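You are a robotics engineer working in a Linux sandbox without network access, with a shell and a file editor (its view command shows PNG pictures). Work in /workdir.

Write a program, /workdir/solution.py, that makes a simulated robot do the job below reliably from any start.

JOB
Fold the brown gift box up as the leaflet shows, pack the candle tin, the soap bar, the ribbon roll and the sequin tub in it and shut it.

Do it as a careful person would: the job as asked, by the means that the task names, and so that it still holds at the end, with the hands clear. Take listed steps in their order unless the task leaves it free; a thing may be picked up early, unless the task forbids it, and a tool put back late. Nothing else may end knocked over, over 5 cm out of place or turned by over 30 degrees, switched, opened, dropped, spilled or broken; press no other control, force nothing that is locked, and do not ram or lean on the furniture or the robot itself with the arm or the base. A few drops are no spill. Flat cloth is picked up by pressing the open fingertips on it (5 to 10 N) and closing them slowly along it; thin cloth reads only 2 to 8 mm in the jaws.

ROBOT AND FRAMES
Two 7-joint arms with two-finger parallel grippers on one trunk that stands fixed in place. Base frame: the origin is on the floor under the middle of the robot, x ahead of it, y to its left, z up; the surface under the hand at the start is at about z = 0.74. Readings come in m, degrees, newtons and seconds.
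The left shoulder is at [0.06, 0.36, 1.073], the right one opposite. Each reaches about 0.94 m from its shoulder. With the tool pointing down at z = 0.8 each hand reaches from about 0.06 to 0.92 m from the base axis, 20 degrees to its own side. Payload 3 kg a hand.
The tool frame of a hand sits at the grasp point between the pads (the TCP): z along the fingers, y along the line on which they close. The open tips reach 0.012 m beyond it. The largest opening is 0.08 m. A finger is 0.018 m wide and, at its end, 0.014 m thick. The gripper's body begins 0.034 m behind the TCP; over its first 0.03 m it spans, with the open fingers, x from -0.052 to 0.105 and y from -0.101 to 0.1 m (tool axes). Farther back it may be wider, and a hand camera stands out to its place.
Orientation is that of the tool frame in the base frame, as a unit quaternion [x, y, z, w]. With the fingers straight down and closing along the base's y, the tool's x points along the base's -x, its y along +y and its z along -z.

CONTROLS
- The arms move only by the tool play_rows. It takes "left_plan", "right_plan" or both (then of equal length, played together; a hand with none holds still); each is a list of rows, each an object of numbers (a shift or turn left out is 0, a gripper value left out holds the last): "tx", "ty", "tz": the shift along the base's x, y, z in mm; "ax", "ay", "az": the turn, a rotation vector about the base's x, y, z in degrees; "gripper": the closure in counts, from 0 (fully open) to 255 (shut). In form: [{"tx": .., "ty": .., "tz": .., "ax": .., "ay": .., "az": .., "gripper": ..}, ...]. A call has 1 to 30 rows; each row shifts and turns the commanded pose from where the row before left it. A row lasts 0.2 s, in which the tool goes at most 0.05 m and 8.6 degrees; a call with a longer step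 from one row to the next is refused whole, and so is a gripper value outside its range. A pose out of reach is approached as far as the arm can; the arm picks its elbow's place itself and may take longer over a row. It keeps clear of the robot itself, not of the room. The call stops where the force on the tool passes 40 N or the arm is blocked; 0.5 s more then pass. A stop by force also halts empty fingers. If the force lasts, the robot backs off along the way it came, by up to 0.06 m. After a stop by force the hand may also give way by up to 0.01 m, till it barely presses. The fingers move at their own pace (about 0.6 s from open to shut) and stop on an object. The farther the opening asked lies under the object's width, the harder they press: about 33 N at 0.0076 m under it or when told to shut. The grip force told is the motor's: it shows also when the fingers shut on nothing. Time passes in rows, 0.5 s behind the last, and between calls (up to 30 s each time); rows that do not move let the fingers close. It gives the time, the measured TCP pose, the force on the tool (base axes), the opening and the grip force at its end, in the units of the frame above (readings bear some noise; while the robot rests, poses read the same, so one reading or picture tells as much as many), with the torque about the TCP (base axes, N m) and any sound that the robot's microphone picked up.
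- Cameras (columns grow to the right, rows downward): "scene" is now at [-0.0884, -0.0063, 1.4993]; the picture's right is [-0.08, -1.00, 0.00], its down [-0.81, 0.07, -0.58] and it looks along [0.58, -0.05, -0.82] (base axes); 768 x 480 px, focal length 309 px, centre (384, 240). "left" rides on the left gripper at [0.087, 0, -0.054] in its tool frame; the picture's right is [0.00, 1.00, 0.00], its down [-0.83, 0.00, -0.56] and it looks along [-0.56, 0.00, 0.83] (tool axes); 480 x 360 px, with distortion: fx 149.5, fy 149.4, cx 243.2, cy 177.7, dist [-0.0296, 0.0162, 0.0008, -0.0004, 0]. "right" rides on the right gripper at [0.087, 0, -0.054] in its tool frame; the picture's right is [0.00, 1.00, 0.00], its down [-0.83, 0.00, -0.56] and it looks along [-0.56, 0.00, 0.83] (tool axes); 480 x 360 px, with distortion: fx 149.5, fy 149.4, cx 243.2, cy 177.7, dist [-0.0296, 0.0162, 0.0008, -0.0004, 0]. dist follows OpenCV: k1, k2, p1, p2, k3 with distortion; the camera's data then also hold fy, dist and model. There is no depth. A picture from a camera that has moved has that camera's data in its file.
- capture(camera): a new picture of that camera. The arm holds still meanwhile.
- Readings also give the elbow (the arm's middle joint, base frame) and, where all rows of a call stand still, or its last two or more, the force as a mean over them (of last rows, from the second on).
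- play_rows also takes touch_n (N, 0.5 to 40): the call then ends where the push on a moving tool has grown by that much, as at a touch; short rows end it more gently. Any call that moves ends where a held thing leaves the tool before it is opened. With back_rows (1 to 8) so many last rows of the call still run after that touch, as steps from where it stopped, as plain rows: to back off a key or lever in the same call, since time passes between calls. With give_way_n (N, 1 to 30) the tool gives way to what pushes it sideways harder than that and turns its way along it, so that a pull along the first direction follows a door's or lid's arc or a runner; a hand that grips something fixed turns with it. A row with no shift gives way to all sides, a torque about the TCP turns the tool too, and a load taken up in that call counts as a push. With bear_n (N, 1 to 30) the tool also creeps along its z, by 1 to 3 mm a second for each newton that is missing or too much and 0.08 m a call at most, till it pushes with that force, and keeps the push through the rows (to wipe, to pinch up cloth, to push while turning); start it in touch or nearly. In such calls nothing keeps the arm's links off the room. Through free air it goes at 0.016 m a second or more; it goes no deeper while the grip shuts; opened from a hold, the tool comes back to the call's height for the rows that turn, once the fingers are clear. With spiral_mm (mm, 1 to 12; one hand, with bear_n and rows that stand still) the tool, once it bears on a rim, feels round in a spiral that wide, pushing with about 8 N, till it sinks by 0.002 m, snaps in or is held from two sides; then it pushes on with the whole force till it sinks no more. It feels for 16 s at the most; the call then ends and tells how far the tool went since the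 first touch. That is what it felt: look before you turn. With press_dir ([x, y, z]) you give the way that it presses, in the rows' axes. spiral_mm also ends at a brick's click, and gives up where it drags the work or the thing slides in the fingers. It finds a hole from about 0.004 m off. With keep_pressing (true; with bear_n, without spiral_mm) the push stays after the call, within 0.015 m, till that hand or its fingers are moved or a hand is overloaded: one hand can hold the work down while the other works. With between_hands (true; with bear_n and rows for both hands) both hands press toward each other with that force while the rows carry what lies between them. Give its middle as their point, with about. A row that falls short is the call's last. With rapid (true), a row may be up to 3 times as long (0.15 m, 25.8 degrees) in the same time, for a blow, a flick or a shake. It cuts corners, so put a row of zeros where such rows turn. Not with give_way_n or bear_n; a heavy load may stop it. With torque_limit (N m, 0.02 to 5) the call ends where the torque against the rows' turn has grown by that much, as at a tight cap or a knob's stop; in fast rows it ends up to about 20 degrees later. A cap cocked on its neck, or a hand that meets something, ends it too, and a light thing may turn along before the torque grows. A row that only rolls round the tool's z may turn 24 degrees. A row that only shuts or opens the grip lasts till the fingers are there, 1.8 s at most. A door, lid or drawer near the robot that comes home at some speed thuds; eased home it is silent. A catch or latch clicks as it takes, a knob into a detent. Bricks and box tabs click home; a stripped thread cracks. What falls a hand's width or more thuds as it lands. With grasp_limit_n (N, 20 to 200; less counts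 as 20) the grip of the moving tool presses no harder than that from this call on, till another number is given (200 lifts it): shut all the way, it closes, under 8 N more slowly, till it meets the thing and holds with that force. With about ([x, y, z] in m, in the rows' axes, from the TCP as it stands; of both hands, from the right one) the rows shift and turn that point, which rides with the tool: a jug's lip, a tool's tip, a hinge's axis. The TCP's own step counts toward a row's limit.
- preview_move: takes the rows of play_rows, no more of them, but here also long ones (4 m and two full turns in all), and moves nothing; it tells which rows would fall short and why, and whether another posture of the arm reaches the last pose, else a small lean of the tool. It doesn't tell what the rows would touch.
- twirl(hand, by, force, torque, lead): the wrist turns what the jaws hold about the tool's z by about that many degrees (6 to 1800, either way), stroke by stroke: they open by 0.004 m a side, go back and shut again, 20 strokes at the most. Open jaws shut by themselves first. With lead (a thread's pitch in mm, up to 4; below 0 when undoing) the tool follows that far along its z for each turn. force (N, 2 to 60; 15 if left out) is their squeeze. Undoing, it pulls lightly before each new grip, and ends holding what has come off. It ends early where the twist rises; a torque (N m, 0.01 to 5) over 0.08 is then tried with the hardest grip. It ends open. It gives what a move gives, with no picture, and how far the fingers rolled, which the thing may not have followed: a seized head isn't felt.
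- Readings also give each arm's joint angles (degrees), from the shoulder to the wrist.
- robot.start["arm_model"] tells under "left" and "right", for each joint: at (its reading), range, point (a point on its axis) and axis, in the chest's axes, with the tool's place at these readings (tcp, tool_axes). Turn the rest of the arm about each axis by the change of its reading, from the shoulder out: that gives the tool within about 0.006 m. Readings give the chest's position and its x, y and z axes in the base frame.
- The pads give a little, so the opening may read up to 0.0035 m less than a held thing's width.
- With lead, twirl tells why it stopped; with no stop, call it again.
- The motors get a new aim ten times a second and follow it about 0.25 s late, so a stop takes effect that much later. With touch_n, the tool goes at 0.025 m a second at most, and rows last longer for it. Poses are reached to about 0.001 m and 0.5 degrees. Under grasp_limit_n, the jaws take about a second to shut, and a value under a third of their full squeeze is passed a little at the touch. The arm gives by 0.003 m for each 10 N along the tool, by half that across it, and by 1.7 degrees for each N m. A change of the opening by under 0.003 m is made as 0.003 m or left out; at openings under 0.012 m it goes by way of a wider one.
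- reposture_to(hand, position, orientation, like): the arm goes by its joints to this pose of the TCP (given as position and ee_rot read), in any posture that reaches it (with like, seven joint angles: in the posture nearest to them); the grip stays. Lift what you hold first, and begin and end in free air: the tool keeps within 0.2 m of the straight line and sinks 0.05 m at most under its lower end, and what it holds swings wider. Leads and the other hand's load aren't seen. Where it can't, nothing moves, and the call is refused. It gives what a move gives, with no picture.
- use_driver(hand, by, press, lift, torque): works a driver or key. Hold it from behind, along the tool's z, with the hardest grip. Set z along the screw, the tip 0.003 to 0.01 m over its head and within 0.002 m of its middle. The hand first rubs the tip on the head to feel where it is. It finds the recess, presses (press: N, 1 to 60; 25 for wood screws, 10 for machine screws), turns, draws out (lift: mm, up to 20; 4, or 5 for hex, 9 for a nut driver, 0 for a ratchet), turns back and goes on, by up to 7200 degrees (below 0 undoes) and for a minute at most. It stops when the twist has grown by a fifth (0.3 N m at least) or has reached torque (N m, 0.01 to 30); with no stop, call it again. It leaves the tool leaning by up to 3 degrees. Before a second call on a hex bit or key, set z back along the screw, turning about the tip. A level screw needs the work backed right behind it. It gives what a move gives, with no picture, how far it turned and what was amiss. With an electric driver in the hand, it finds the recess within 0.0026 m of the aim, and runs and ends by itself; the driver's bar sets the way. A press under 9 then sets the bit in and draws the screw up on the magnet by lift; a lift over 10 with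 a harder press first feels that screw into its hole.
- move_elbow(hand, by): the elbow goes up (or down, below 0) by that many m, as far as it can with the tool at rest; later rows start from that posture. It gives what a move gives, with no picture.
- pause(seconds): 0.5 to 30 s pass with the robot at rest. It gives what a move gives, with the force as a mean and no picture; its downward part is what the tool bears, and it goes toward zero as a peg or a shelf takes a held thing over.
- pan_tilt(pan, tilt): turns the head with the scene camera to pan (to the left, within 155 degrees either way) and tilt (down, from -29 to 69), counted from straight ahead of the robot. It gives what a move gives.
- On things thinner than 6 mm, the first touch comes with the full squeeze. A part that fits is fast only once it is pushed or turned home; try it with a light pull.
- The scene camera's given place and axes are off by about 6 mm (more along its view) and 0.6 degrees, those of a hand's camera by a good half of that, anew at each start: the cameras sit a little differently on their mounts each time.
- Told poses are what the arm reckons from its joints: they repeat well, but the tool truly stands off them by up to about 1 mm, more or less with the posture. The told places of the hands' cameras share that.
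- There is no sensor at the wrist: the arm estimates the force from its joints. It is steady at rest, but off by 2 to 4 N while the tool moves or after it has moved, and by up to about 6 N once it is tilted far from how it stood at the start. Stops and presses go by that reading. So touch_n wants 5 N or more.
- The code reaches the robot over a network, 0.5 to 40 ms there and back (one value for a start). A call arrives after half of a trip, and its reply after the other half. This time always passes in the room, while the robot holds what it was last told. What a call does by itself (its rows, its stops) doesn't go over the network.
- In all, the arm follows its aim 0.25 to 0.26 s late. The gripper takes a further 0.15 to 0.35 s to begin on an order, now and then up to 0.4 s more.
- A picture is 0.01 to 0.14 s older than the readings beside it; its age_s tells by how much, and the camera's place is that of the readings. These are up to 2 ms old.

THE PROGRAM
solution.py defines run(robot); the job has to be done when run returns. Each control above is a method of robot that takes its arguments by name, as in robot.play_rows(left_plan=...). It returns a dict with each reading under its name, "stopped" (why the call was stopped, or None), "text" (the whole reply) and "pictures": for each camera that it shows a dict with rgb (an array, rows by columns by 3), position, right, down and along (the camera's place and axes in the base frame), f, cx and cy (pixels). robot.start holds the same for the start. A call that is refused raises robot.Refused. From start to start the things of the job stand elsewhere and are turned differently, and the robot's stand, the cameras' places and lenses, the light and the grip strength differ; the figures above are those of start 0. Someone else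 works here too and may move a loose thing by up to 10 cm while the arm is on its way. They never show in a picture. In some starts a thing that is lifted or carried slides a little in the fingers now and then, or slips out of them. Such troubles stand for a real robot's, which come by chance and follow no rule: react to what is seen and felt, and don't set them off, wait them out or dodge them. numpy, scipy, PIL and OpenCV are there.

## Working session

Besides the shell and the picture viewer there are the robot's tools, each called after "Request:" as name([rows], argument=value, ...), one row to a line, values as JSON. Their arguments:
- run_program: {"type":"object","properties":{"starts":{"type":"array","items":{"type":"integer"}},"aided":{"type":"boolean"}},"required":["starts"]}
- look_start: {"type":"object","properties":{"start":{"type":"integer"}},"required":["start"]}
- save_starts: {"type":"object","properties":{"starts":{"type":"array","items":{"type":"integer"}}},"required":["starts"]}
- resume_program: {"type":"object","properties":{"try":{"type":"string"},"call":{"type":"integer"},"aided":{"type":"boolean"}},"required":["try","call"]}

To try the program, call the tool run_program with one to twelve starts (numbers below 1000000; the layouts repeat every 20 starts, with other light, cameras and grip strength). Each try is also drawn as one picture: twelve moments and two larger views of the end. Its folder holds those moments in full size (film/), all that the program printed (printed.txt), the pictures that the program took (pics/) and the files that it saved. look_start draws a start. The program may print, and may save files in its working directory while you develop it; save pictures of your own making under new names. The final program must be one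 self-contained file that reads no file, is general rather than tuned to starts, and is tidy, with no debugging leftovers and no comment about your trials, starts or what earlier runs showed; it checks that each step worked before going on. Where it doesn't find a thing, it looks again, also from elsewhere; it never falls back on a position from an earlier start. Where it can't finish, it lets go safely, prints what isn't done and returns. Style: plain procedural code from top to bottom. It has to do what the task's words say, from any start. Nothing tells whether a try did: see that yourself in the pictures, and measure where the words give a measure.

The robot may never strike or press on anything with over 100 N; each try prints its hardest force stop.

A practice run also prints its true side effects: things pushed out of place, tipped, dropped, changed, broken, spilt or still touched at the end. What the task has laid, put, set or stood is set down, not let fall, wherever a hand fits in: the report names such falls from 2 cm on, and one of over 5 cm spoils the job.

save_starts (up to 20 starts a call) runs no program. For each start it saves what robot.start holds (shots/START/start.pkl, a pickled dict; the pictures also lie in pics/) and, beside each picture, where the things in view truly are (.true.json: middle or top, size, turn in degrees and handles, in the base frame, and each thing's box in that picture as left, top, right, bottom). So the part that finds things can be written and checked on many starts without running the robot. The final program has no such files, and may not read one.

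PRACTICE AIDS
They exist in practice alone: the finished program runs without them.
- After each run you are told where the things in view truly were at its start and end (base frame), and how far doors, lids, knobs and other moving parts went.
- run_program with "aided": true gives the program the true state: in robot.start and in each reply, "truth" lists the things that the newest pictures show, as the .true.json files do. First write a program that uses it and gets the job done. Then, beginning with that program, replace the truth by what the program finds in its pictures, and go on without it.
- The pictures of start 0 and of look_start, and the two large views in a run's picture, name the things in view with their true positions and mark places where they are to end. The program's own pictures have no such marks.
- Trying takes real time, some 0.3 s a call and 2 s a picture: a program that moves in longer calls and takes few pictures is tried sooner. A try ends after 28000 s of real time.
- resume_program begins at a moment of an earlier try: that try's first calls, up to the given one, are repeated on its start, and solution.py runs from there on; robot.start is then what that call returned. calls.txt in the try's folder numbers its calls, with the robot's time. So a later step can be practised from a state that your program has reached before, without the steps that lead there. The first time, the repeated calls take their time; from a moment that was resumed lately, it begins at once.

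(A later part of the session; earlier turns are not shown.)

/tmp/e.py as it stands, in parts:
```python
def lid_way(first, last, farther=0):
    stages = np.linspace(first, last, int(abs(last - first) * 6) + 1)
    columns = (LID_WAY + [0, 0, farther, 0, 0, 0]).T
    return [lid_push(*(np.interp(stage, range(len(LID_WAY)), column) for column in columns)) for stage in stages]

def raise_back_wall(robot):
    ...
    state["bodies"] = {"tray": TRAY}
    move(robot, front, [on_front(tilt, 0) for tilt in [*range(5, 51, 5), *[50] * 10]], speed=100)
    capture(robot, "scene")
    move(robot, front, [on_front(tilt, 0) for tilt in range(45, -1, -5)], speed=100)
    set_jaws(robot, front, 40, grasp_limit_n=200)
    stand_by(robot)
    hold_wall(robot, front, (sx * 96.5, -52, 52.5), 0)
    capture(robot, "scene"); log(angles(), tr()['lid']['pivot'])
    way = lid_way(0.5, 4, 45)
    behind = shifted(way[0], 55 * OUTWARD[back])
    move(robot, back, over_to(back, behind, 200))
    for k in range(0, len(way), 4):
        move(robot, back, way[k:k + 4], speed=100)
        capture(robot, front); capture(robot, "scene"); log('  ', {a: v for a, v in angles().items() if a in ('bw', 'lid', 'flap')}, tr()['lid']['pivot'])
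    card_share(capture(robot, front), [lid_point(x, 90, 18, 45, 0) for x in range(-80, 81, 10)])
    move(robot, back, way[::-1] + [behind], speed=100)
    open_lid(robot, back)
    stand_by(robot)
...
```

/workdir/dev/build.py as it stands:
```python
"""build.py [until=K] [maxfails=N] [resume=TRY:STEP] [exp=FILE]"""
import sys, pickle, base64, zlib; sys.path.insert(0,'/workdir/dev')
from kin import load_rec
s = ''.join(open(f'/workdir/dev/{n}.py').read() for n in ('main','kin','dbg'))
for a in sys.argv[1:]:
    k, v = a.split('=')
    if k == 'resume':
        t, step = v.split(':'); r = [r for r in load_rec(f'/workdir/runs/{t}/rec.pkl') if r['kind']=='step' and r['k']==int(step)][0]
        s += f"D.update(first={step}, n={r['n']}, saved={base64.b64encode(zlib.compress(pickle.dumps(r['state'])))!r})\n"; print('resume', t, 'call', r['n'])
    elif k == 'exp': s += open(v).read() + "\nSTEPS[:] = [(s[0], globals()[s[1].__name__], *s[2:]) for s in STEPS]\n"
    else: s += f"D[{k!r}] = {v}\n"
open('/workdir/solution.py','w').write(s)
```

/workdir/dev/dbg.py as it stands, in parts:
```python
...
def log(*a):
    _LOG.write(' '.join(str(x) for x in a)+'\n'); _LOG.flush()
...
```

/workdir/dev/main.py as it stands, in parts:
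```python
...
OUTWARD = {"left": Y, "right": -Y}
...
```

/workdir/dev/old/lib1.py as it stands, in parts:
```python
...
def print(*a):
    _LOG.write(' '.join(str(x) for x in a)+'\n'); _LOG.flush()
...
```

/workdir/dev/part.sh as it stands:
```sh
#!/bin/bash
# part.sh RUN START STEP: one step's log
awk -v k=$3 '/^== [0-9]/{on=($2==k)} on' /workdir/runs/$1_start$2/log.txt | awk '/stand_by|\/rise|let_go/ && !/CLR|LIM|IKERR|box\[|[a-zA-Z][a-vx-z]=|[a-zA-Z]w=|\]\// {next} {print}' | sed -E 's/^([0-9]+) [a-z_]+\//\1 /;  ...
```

Request:
resume_program(try="083_start117", call=264, aided=true)

```text
start 117: the program ran to its end; ended at 800 s after 178 calls; force stops 0; side effects: none; picture: runs/092_start117/film.png
truly, at the start (base frame, m): brown gift box middle [0.442, 0.016, 0.741], turned -3.0 degrees; candle tin middle [0.344, -0.355, 0.753], turned 4.0 degrees; brown gift box inside top [0.442, 0.017, 0.743], turned -3.0 degrees; soap bar middle [0.635, -0.272, 0.752], turned 105.0 degrees; ribbon roll middle [0.364, 0.415, 0.75], turned 76.0 degrees; sequin tub middle [0.593, 0.411, 0.752], turned 85.0 degrees; brown gift box inner wall middle [0.433, -0.162, 0.741], turned to -0.0 degrees (shut 90.0, open 0.0); brown gift box right front ear middle [0.559, -0.108, 0.741], turned to -0.0 degrees (shut 90.0, open 0.0); brown gift box wall top middle [0.435, -0.132, 0.741], turned to -0.0 degrees (shut 90.0, open 0.0); brown gift box right lid wing middle [0.566, 0.245, 0.741], turned to 0.0 degrees (shut 90.0, open 0.0); brown gift box lid middle [0.453, 0.247, 0.741], turned to 0.0 degrees (shut 90.0, open 0.0); brown gift box front wall middle [0.436, -0.102, 0.741], turned to -0.0 degrees (shut 90.0, open 0.0); brown gift box lid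 flap middle [0.458, 0.355, 0.741], turned to 0.0 degrees (shut 90.0, open 0.0); brown gift box back wall middle [0.447, 0.134, 0.741], turned to -0.0 degrees (shut 90.0, open 0.0); brown gift box right back ear middle [0.57, 0.127, 0.741], turned to 0.0 degrees (shut 90.0, open 0.0); brown gift box left lid wing middle [0.34, 0.256, 0.741], turned to 0.0 degrees (shut 90.0, open 0.0)
truly, at the end (base frame, m): brown gift box middle [0.356, -0.007, 0.741], turned 1.0 degrees; candle tin middle [0.344, -0.355, 0.753], turned 4.0 degrees; brown gift box inside top [0.356, -0.006, 0.743], turned 1.0 degrees; ribbon roll middle [0.368, 0.511, 0.75], turned 75.0 degrees; sequin tub middle [0.593, 0.511, 0.752], turned 85.0 degrees; brown gift box wall top middle [0.357, -0.096, 0.795], turned to 89.3 degrees (shut 90.0, open 0.0); brown gift box lid flap middle [0.352, 0.311, 0.782], turned to 79.7 degrees (shut 90.0, open 0.0); brown gift box front wall middle [0.358, -0.099, 0.768], turned to 89.5 degrees (shut 90.0, open 0.0); brown gift box inner wall middle [0.357, -0.092, 0.769], turned to 89.9 degrees (shut 90.0, open 0.0); brown gift box right lid wing middle [0.446, 0.226, 0.773], turned to 88.1 degrees (shut 90.0, open 0.0); brown gift box lid middle [0.353, 0.224, 0.752], turned to 3.9 degrees (shut 90.0, open 0.0); brown gift box left lid wing middle [0.261, 0.224, 0.773], turned to 90.6 degrees (shut 90.0, open 0.0); brown gift box right side middle [0.453, -0.006, 0.768], turned to 90.2 degrees (shut 90.0, open 0.0); brown gift box left side middle [0.26, -0.009, 0.768], turned to 90.4 degrees (shut 90.0, open 0.0); brown gift box back wall middle [0.355, 0.111, 0.742], turned to 1.8 degrees (shut 90.0, open 0.0); brown gift box right back ear middle [0.422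, 0.082, 0.768], turned to 89.9 degrees (shut 90.0, open 0.0)
truly, parts that move: brown gift box inner wall turns from 90 (shut) to 0 (open) degrees: -0 at the start, -0 to 90.2 on the way, 89.9 at the end; brown gift box right front ear turns from 90 (shut) to 0 (open) degrees: -0 at the start, -0 to 89.6 on the way, 89.6 at the end; brown gift box wall top turns from 90 (shut) to 0 (open) degrees: -0 at the start, -0 to 90.4 on the way, 89.3 at the end; brown gift box right lid wing turns from 90 (shut) to 0 (open) degrees: 0 at the start, 0 to 158.3 on the way, 88.1 at the end; brown gift box lid turns from 90 (shut) to 0 (open) degrees: 0 at the start, -1.3 to 78.7 on the way, 3.9 at the end; brown gift box front wall turns from 90 (shut) to 0 (open) degrees: -0 at the start, -0 to 90.5 on the way, 89.5 at the end; brown gift box lid flap turns from 90 (shut) to 0 (open) degrees: 0 at the start, 0 to 136.3 on the way, 79.7 at the end; brown gift box back wall turns from 90 (shut) to 0 (open) degrees: -0 at the start, -0.1 to 40.1 on the way, 1.8 at the end
```

```bash
cd /workdir && dev/part.sh 092 117 11 | tail -n +5 | sed 's/ LIM [5-7] [lr]4//' | grep -v stand_by; dev/brief.sh 092
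```

```text
  track2 moved 1.2 pose [355.2 -1.3 -1.1] err [0.6 -0.8 0.0]
272 raise_back_wall l [18.9 400.3 162.2] F[-0.5 1.6 -0.5] w=79.7
273 raise_back_wall r [-0.9 -88.2 46.0] F[1.5 0.9 0.9] w=40.0
274 set_jaws r [-0.8 -89.1 46.3] F[1.1 0.6 0.7] w=9.6
275 raise_back_wall r [-0.5 11.1 167.9] F[2.1 2.6 0.1] w=9.9 bw=40 lid=6 box[0.4 39.4 -0.2] tilt=46
277 raise_back_wall r [-0.4 -88.2 46.4] F[-1.4 -1.1 9.1] w=9.6 bw=12 lid=-1 box[-0.6 0.2 0.1]
278 set_jaws r [-0.4 -88.3 46.5] F[1.8 0.9 0.2] w=39.7
  track2 moved 0.8 pose [355.4 -1.9 -1.1] err [0.8 -0.6 -0.2] bw=11
286 hold r [97.0 -57.5 111.1] F[0.6 -2.7 1.2] w=0.0
287 hold r [97.1 -56.8 75.1] F[0.1 -2.3 1.3] w=0.0
288 hold r [96.8 -58.4 67.8] F[1.2 -1.2 16.4] w=0.0
289 hold_box r [96.5 -58.0 67.8] F[0.9 -1.4 16.3] w=0.0
  track1 moved 2.2 pose [356.3 -1.6 -0.6] err [1.7 -0.3 0.3]
{'Rs': 90.0, 'top': 89.3, 'in': 89.9, 'fw': 89.5, 'flap': 0.1, 'lid': -1.3, 'Rbe': 89.9, 'Rw': 0.1, 'Lw': 0.1, 'Ls': 90.4} [0.357, 0.142, 0.752]
292 raise_back_wall l [-1.6 409.0 200.6] F[0.8 2.9 -0.1] w=0.0
293 raise_back_wall l [-1.6 409.2 60.6] F[-0.8 2.0 0.6] w=0.0
294 raise_back_wall l [0.1 345.3 95.0] F[0.2 6.2 0.5] w=0.0 bw=17 lid=1 box[1.0 -12.6 0.8]
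   {'flap': 0.2, 'lid': 1.0, 'bw': 17.1} [0.358, 0.128, 0.757]
297 raise_back_wall l [-0.0 297.3 174.4] F[0.4 7.0 2.4] w=0.0 (hold F[3.5 -2.3 11.9]) bw=29 flap=2 lid=10 box[0.9 -17.9 0.6]
   {'flap': 2.1, 'lid': 9.7, 'bw': 28.6} [0.357, 0.118, 0.767]
300 raise_back_wall l [0.3 237.6 224.1] F[1.7 5.4 4.9] w=0.0 lid=29 box[0.8 -22.3 1.3]
   {'flap': 3.2, 'lid': 29.5, 'bw': 27.9} [0.356, 0.114, 0.766]
303 raise_back_wall l [0.1 181.6 246.8] F[0.9 4.8 2.4] w=0.0 bw=24 lid=49
   {'flap': 3.2, 'lid': 49.0, 'bw': 24.5} [0.355, 0.115, 0.763]
306 raise_back_wall l [-2.9 95.3 244.9] F[-0.8 2.8 1.6] w=0.0 bw=28 lid=71
   {'flap': 3.1, 'lid': 71.4, 'bw': 27.9} [0.355, 0.114, 0.766]
309 raise_back_wall l [-0.7 54.0 233.9] F[-0.0 1.1 1.2] w=0.0 bw=32 lid=79
   {'flap': 3.0, 'lid': 78.6, 'bw': 32.2} [0.355, 0.112, 0.77]
  card share 1.00
313 raise_back_wall l [-0.8 324.2 136.9] F[-0.3 1.5 1.3] w=0.0 bw=10 lid=29
314 raise_back_wall l [-1.1 409.5 61.1] F[0.8 0.6 0.0] w=0.0
315 open_lid l [-0.6 113.4 104.8] F[1.1 3.1 1.0] w=0.0
316 open_lid l [-0.0 192.5 36.3] F[0.7 2.6 -0.2] w=0.0 bw=2 lid=7
317 open_lid l [-0.6 175.4 68.0] F[0.2 1.5 -0.3] w=0.0
  track2 moved 25.7 pose [356.2 -25.6 -0.0] err [0.6 -1.1 -0.3] lid=7
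{'top': 89.3, 'in': 89.9, 'flap': 1.3, 'Rfe': 89.6, 'lid': 7.3, 'Rw': 0.1, 'Ls': 90.4, 'Rs': 90.3, 'Lw': 0.1, 'bw': 1.7, 'fw': 89.5} [0.355, 0.12, 0.743]
## 092_start117
== 11 raise_back_wall
   track2 moved 25.7 pose [356.2 -25.6 -0.0] err [0.6 -1.1 -0.3] lid=7
== 12 fold_near_wing
   track2 moved 10.4 pose [359.4 -2.8 0.1] err [0.8 -0.8 -0.2] lid=5
== end {top: 89.3, flap: 79.7, fw: 89.5, in: 89.9, Rw: 88.1, lid: 3.9, Lw: 90.6, Rs: 90.2, Ls: 90.4, bw: 1.8, Rbe: 89.9} shares 1.00 CLR {'13': (4, '5.7', '6.4')}
```

```bash
cd /workdir && python3 - <<'E'
s=open('/tmp/e.py').read()
s=s.replace('lid_way(0.5, 4, 45)','lid_way(0, 4, 45)').replace('55 * OUTWARD','25 * OUTWARD')
open('/tmp/e.py','w').write(s)
E
python3 dev/build.py resume=083_start117:11 exp=/tmp/e.py maxfails=2
```

```text
resume 083_start117 call 264
```

Request:
resume_program(try="083_start117", call=264, aided=true)

```text
start 117: the program ran to its end; ended at 870 s after 252 calls; force stops 0; side effects: none; picture: runs/093_start117/film.png
truly, at the start (base frame, m): brown gift box middle [0.442, 0.016, 0.741], turned -3.0 degrees; candle tin middle [0.344, -0.355, 0.753], turned 4.0 degrees; brown gift box inside top [0.442, 0.017, 0.743], turned -3.0 degrees; soap bar middle [0.635, -0.272, 0.752], turned 105.0 degrees; ribbon roll middle [0.364, 0.415, 0.75], turned 76.0 degrees; sequin tub middle [0.593, 0.411, 0.752], turned 85.0 degrees; brown gift box inner wall middle [0.433, -0.162, 0.741], turned to -0.0 degrees (shut 90.0, open 0.0); brown gift box right front ear middle [0.559, -0.108, 0.741], turned to -0.0 degrees (shut 90.0, open 0.0); brown gift box wall top middle [0.435, -0.132, 0.741], turned to -0.0 degrees (shut 90.0, open 0.0); brown gift box right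 lid wing middle [0.566, 0.245, 0.741], turned to 0.0 degrees (shut 90.0, open 0.0); brown gift box lid middle [0.453, 0.247, 0.741], turned to 0.0 degrees (shut 90.0, open 0.0); brown gift box front wall middle [0.436, -0.102, 0.741], turned to -0.0 degrees (shut 90.0, open 0.0); brown gift box lid flap middle [0.458, 0.355, 0.741], turned to 0.0 degrees (shut 90.0, open 0.0); brown gift box back wall middle [0.447, 0.134, 0.741], turned to -0.0 degrees (shut 90.0, open 0.0); brown gift box right back ear middle [0.57, 0.127, 0.741], turned to 0.0 degrees (shut 90.0, open 0.0); brown gift box left lid wing middle [0.34, 0.256, 0.741], turned to 0.0 degrees (shut 90.0, open 0.0)
truly, at the end (base frame, m): brown gift box middle [0.35, -0.008, 0.741], turned 0.0 degrees; candle tin middle [0.385, -0.038, 0.756], turned -10.0 degrees; brown gift box inside top [0.35, -0.006, 0.743], turned 0.0 degrees; soap bar middle [0.637, -0.359, 0.752], turned 90.0 degrees; ribbon roll middle [0.368, 0.511, 0.75], turned 75.0 degrees; brown gift box lid flap middle [0.351, 0.314, 0.765], turned to 79.1 degrees (shut 90.0, open 0.0); brown gift box right lid wing middle [0.443, 0.226, 0.764], turned to 88.8 degrees (shut 90.0, open 0.0); brown gift box lid middle [0.351, 0.223, 0.743], turned to 0.1 degrees (shut 90.0, open 0.0); brown gift box left lid wing middle [0.259, 0.227, 0.764], turned to 90.7 degrees (shut 90.0, open 0.0); brown gift box back wall middle [0.351, 0.11, 0.742], turned to 0.5 degrees (shut 90.0, open 0.0); brown gift box right back ear middle [0.418, 0.08, 0.768], turned to 90.0 degrees (shut 90.0, open 0.0); brown gift box left back ear middle [0.284, 0.081, 0.768], turned to 89.3 degrees (shut 90.0, open 0.0); brown gift box right side middle [0.447, -0.008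, 0.768], turned to 90.0 degrees (shut 90.0, open 0.0); brown gift box left side middle [0.254, -0.008, 0.768], turned to 90.4 degrees (shut 90.0, open 0.0); brown gift box wall top middle [0.35, -0.096, 0.795], turned to 89.6 degrees (shut 90.0, open 0.0); brown gift box front wall middle [0.35, -0.1, 0.768], turned to 89.5 degrees (shut 90.0, open 0.0)
truly, parts that move: brown gift box inner wall turns from 90 (shut) to 0 (open) degrees: -0 at the start, -0 to 89.9 on the way, 89.7 at the end; brown gift box right front ear turns from 90 (shut) to 0 (open) degrees: -0 at the start, -0 to 89.6 on the way, 89.6 at the end; brown gift box wall top turns from 90 (shut) to 0 (open) degrees: -0 at the start, -0 to 90.6 on the way, 89.6 at the end; brown gift box right lid wing turns from 90 (shut) to 0 (open) degrees: 0 at the start, 0 to 159.2 on the way, 88.8 at the end; brown gift box lid turns from 90 (shut) to 0 (open) degrees: 0 at the start, -1.3 to 17.4 on the way, 0.1 at the end; brown gift box front wall turns from 90 (shut) to 0 (open) degrees: -0 at the start, -0 to 90.5 on the way, 89.5 at the end; brown gift box lid flap turns from 90 (shut) to 0 (open) degrees: 0 at the start, 0 to 135.8 on the way, 79.1 at the end; brown gift box back wall turns from 90 (shut) to 0 (open) degrees: -0 at the start, -0.1 to 39.7 on the way, 0.5 at the end
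```

```bash
cd /workdir && dev/part.sh 093 117 11 | tail -n +20 | sed 's/ LIM [5-7] [lr]4//' | grep -v stand_by; dev/brief.sh 093; dev/part.sh 093 117 19 | grep -v stand_by | cut -c1-130
```

```text
  track1 moved 3.4 pose [355.8 0.1 -0.7] err [1.3 1.2 0.4]
{'Rs': 90.0, 'top': 89.6, 'in': 89.6, 'fw': 89.5, 'flap': 0.0, 'lid': -1.3, 'Rbe': 89.9, 'Rw': 0.1, 'Lw': 0.1, 'Ls': 90.4} [0.357, 0.142, 0.752]
292 raise_back_wall l [-0.1 384.7 200.4] F[-0.4 0.8 -0.5] w=0.0
293 raise_back_wall l [-0.5 384.0 24.8] F[0.3 1.0 1.6] w=0.0
294 raise_back_wall l [-0.3 353.7 60.1] F[1.2 2.3 -0.3] w=0.0 lid=0
   {'flap': 0.0, 'lid': 0.1} [0.357, 0.142, 0.756]
297 raise_back_wall l [0.1 333.9 115.9] F[1.0 2.7 -1.2] w=0.0 lid=4
   {'flap': 0.1, 'lid': 4.0} [0.357, 0.139, 0.763]
300 raise_back_wall l [-0.2 279.2 190.0] F[-0.3 2.6 -0.9] w=0.0 bw=40 lid=10
   {'flap': 0.5, 'lid': 10.5, 'bw': 39.7} [0.357, 0.131, 0.775]
303 raise_back_wall l [-0.0 222.4 228.7] F[0.8 2.6 -1.0] w=0.0
   {'flap': 0.7, 'lid': 11.7} [0.356, 0.121, 0.784]
306 raise_back_wall l [-1.8 157.6 249.4] F[0.3 2.6 0.3] w=0.0
   {'flap': 0.7, 'lid': 11.3} [0.354, 0.107, 0.791]
309 raise_back_wall l [-1.1 73.6 239.8] F[-0.6 2.8 0.2] w=0.0
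   {'flap': 0.7, 'lid': 11.2} [0.354, 0.089, 0.795]
312 raise_back_wall l [-0.3 53.8 233.0] F[0.7 2.7 0.0] w=0.0 lid=17
   {'flap': 0.7, 'lid': 17.4} [0.354, 0.089, 0.795]
  card share 1.00
316 raise_back_wall l [0.1 317.0 145.2] F[0.3 1.7 0.4] w=0.0 lid=3
317 raise_back_wall l [-0.7 384.5 24.8] F[-0.5 1.4 -0.2] w=0.0 bw=34
318 open_lid l [-0.5 112.5 103.8] F[0.9 3.3 0.8] w=0.0
319 open_lid l [-0.4 191.8 36.2] F[0.3 2.4 0.2] w=0.0 bw=1 lid=1
320 open_lid l [-0.8 174.0 68.5] F[0.1 2.7 0.3] w=0.0
  track2 moved 2.5 pose [354.2 -2.5 -0.6] err [0.9 -0.3 -0.2]
{'top': 89.6, 'fw': 89.5, 'in': 89.6, 'Rfe': 89.6, 'flap': 0.7, 'lid': 0.8, 'Rw': 0.1, 'Lw': 0.1, 'Ls': 90.4, 'Rs': 90.0, 'bw': 0.8} [0.354, 0.142, 0.742]
## 093_start117
== 15 pack candle tin
   == FAILED
== 16 pack soap bar
   == FAILED
== end {flap: 79.1, Rw: 88.8, lid: 0.1, Lw: 90.7, bw: 0.5, Rbe: 90.0, Lbe: 89.3, Rs: 90.0, Ls: 90.4, top: 89.6, fw: 89.5} shares 1.00 CLR {}
```

```bash
cd /workdir && for k in 15 16; do dev/part.sh 093 117 $k | grep -v stand_by | grep -B4 FAILED | cut -c1-150; done; grep -A12 "^== 19" runs/083_start117/log.txt | grep track; grep -E "^55[1-4] " runs/083_start117/log.txt | cut -c1-140
```

```text
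445 let_go r [-1.9 -336.6 38.2] F[2.5 0.1 0.8] w=0.0 LIM 6 r4
  !! ["stopped in row 2 (right hand): the force on the tool changed by as much as was asked; the commanded pose now lies on the row's line, as far alo
446 set_jaws r [-1.8 -336.4 38.7] F[3.1 1.3 2.4] w=9.9 cand[-6.4 -381.3 13.0]/0 LIM 7 r4
447 rise r [-2.4 -336.9 129.7] F[2.4 0.8 -0.3] w=9.9 LIM 5 r4
== FAILED
504 grip r [291.2 -355.6 86.6] F[1.7 0.1 -0.4] w=80.0
  spot soap bar True [636.7 -360.3 89.6] err [-0.3 -1.3 -0.4]
506 grip r [291.0 -348.7 44.2] F[1.3 0.8 -0.1] w=62.1
  spot soap bar True [636.7 -365.4 90.0] err [-0.3 -6.4 -0.0]
== FAILED
  track2 moved 0.5 pose [351.7 -5.5 -0.2] err [0.9 -0.4 -0.3] flap=79
  track1 moved 2.0 pose [351.8 -6.8 -0.5] err [1.0 -1.8 -0.6] flap=79
551 shut_lid t=950 l [-0.8 369.6 199.9] F[1.1 1.9 1.1] w=0.0 LIM 5 l4 | l[-13 -20 -10 164 43 64 38]
552 shut_lid t=951 l [-1.1 369.3 20.7] F[0.3 1.5 1.1] w=0.0 | l[-9 20 -8 156 70 50 5]
553 shut_lid t=958 l [-3.3 134.2 204.5] F[1.4 3.7 1.4] w=0.0 lid=11 | l[13 -21 17 164 68 44 29]
554 shut_lid t=964 l [-0.7 79.5 64.3] F[-0.0 3.7 4.0] w=79.7 bw=90 lid=64 | l[20 14 20 151 110 28 -69]
```

```bash
cd /workdir && dev/part.sh 093 117 15 | grep -v stand_by | head -16 | cut -c1-170; dev/part.sh 093 117 16 | grep -v stand_by | head -12 | cut -c1-150; grep -h "spot soap" runs/079_start*/log.txt runs/083_start1{00,14}/log.txt | grep -o "err.*" | tr '\n' ' ' | cut -c1-1200
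```

```text
== 15 pack candle tin
  track2 moved 0.8 pose [351.0 -8.7 -0.5] err [0.6 -1.1 -0.4] flap=79
438 grip r [-4.3 -347.4 87.3] F[2.4 0.8 0.4] w=80.0 LIM 5 r4
  spot candle tin True [343.9 -355.7 88.7] err [-0.1 -0.7]
440 grip r [-2.6 -347.7 43.8] F[1.7 2.3 0.7] w=72.0 LIM 5 r4
  spot candle tin True [344.1 -355.3 49.3] err [0.1 -0.3]
442 grip r [-2.7 -346.8 20.2] F[1.8 1.0 0.4] w=72.0 LIM 5 r4
443 set_jaws r [-2.8 -346.8 20.1] F[1.5 0.6 0.7] w=53.1 LIM 5 r4
444 carry r [-1.5 -336.6 92.0] F[2.0 1.3 0.1] w=32.3 cand[-9.4 -376.4 13.0]/0 LIM 5 r4
  !! ['stopped in row 5 (right hand): the held thing left the tool; the commanded pose is now the measured one']
445 let_go r [-1.9 -336.6 38.2] F[2.5 0.1 0.8] w=0.0 LIM 6 r4
  !! ["stopped in row 2 (right hand): the force on the tool changed by as much as was asked; the commanded pose now lies on the row's line, as far along as the tool got"]
446 set_jaws r [-1.8 -336.4 38.7] F[3.1 1.3 2.4] w=9.9 cand[-6.4 -381.3 13.0]/0 LIM 7 r4
447 rise r [-2.4 -336.9 129.7] F[2.4 0.8 -0.3] w=9.9 LIM 5 r4
== FAILED
448 set_jaws l [19.3 300.5 162.6] F[0.7 2.1 -0.1] w=79.7 LIM 5 l4
== 16 pack soap bar
  track2 moved 0.5 pose [350.7 -8.7 -0.7] err [0.3 -1.0 -0.5] flap=79
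488 grip r [291.0 -348.6 86.3] F[2.7 0.2 -0.3] w=80.0 LIM 7 r4
  spot soap bar True [637.0 -360.0 89.7] err [0.0 -1.0 -0.3]
490 grip r [291.2 -348.3 43.1] F[1.2 0.1 0.3] w=62.1
  spot soap bar True [636.9 -366.6 89.8] err [-0.1 -7.6 -0.2]
492 grip r [290.6 -355.2 86.2] F[1.2 0.9 0.3] w=80.0
  spot soap bar True [637.1 -360.4 90.1] err [0.1 -1.4 0.1]
494 grip r [291.2 -348.9 43.6] F[2.0 1.2 -1.0] w=62.1
  spot soap bar True [636.9 -366.6 90.2] err [-0.1 -7.6 0.2]
496 grip r [291.6 -355.3 87.1] F[2.2 1.0 0.2] w=80.0
  spot soap bar True [636.9 -360.0 90.2] err [-0.1 -1.0 0.2]
err [-0.4 0.7 1.8] err [-0.1 -0.7 0.5] err [-1.0 -6.3 0.2] err [-0.5 -0.8 0.6] err [-0.6 -4.6 0.5] err [-0.8 1.9 -0.4] err [0.3 0.9 -1.2] err [-1.1 0.6 0.1] err [-1.4 0.6 0.0] err [-0.4 2.9 0.3] err [1.0 -1.1 -0.2] err [-0.3 -1.0 -0.2] err [-0.7 -1.0 -0.2] err [0.1 -1.1 0.3] err [-0.2 -0.9 0.1] err [1.1 -0.1 4.9] err [1.2 -1.1 0.4] err [0.8 -1.2 0.1] err [-0.6 3.7 -0.1] err [-1.8 -1.6 0.0] err [0.6 -1.5 0.1] err [1.0 -1.6 -0.1] err [-0.8 3.1 -0.4] err [-0.5 0.4 -0.6] err [-0.3 1.1 -0.5] err [-0.4 1.1 -0.6] err [-0.6 -1.9 0.4] err [0.1 -2.1 0.2] err [-0.3 -5.0 0.4] err [0.4 4.5 -0.4] err [-0.4 -1.3 0.7] err [-20.6 1.9 -0.5] err [-1.0 -1.1 0.5] err [-0.1 -0.2 0.4] err [-0.0 -0.1 0.3] err [0.1 -1.7 0.2] err [0.0 -1.5 -0.0] err [0.3 -1.1 0.1] err [0.2 3.3 -0.1] err [-0.6 0.0 -0.1] err [0.3 0.3 -0.2] err [1.1 -0.9 -0.2] err [-0.5 -1.4 -0.2] err [0.1 -0.0 -0.1] err [-0.0 -0.7 -0.4] err [-0.2 1.7 0.7] err [-0.3 -0.8 1.1] err [9.1 -5.8 -0.2] err [0.1 -1.6 -0.8] err [0.3 -1.0 -0.7] err [0.4 -1.1 -0.3] err [-0.5 2.0 0.0] err [-1.8 0.4 0.1] err [-0.8 0.8 -0.1] err [-1.1 1.2 0.2] err [-0.1 4.6 0.5] 
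```

```bash
cd /workdir && python3 - <<'E'
import glob,re,collections,numpy as np
S=collections.defaultdict(list)
for f in sorted(glob.glob('runs/07[4-9]_*/log.txt')+glob.glob('runs/08[0-3]_*/log.txt')):
    L=open(f).read().split('\n')
    for i,l in enumerate(L):
        m=re.match(r'  spot (\w+ \w+) True .* err \[(\S+) (\S+?)[ \]]',l)
        z=re.search(r'grip t=\d+ [lr] \[\S+ \S+ (\S+)\]',L[i-1])
        if m and z:
            e=(float(m[2]),float(m[3]))
            nz=re.search(r'grip t=\d+ [lr] \[\S+ \S+ (\S+)\]',L[i+1])
            if float(z[1])>70 and nz and float(nz[1])<70: S[m[1],'high'].append(e)
            if float(z[1])<70: S[m[1],'low'].append(e)
for k in sorted(S):
    d=np.linalg.norm(S[k],axis=1); print(k,len(d),np.round(np.percentile(d,[50,90,100]),1))
E
```

```text
('candle tin', 'high') 42 [1.2 2.6 3.1]
('candle tin', 'low') 32 [1.2 2.4 4.1]
('ribbon roll', 'high') 46 [ 1.   1.7 29.5]
('ribbon roll', 'low') 45 [1.2 2.3 4.3]
('sequin tub', 'high') 41 [1.  1.9 5.5]
('sequin tub', 'low') 41 [0.9 1.9 6.5]
('soap bar', 'high') 47 [1.5 2.4 2.6]
('soap bar', 'low') 42 [2.1 6.5 8.5]
```

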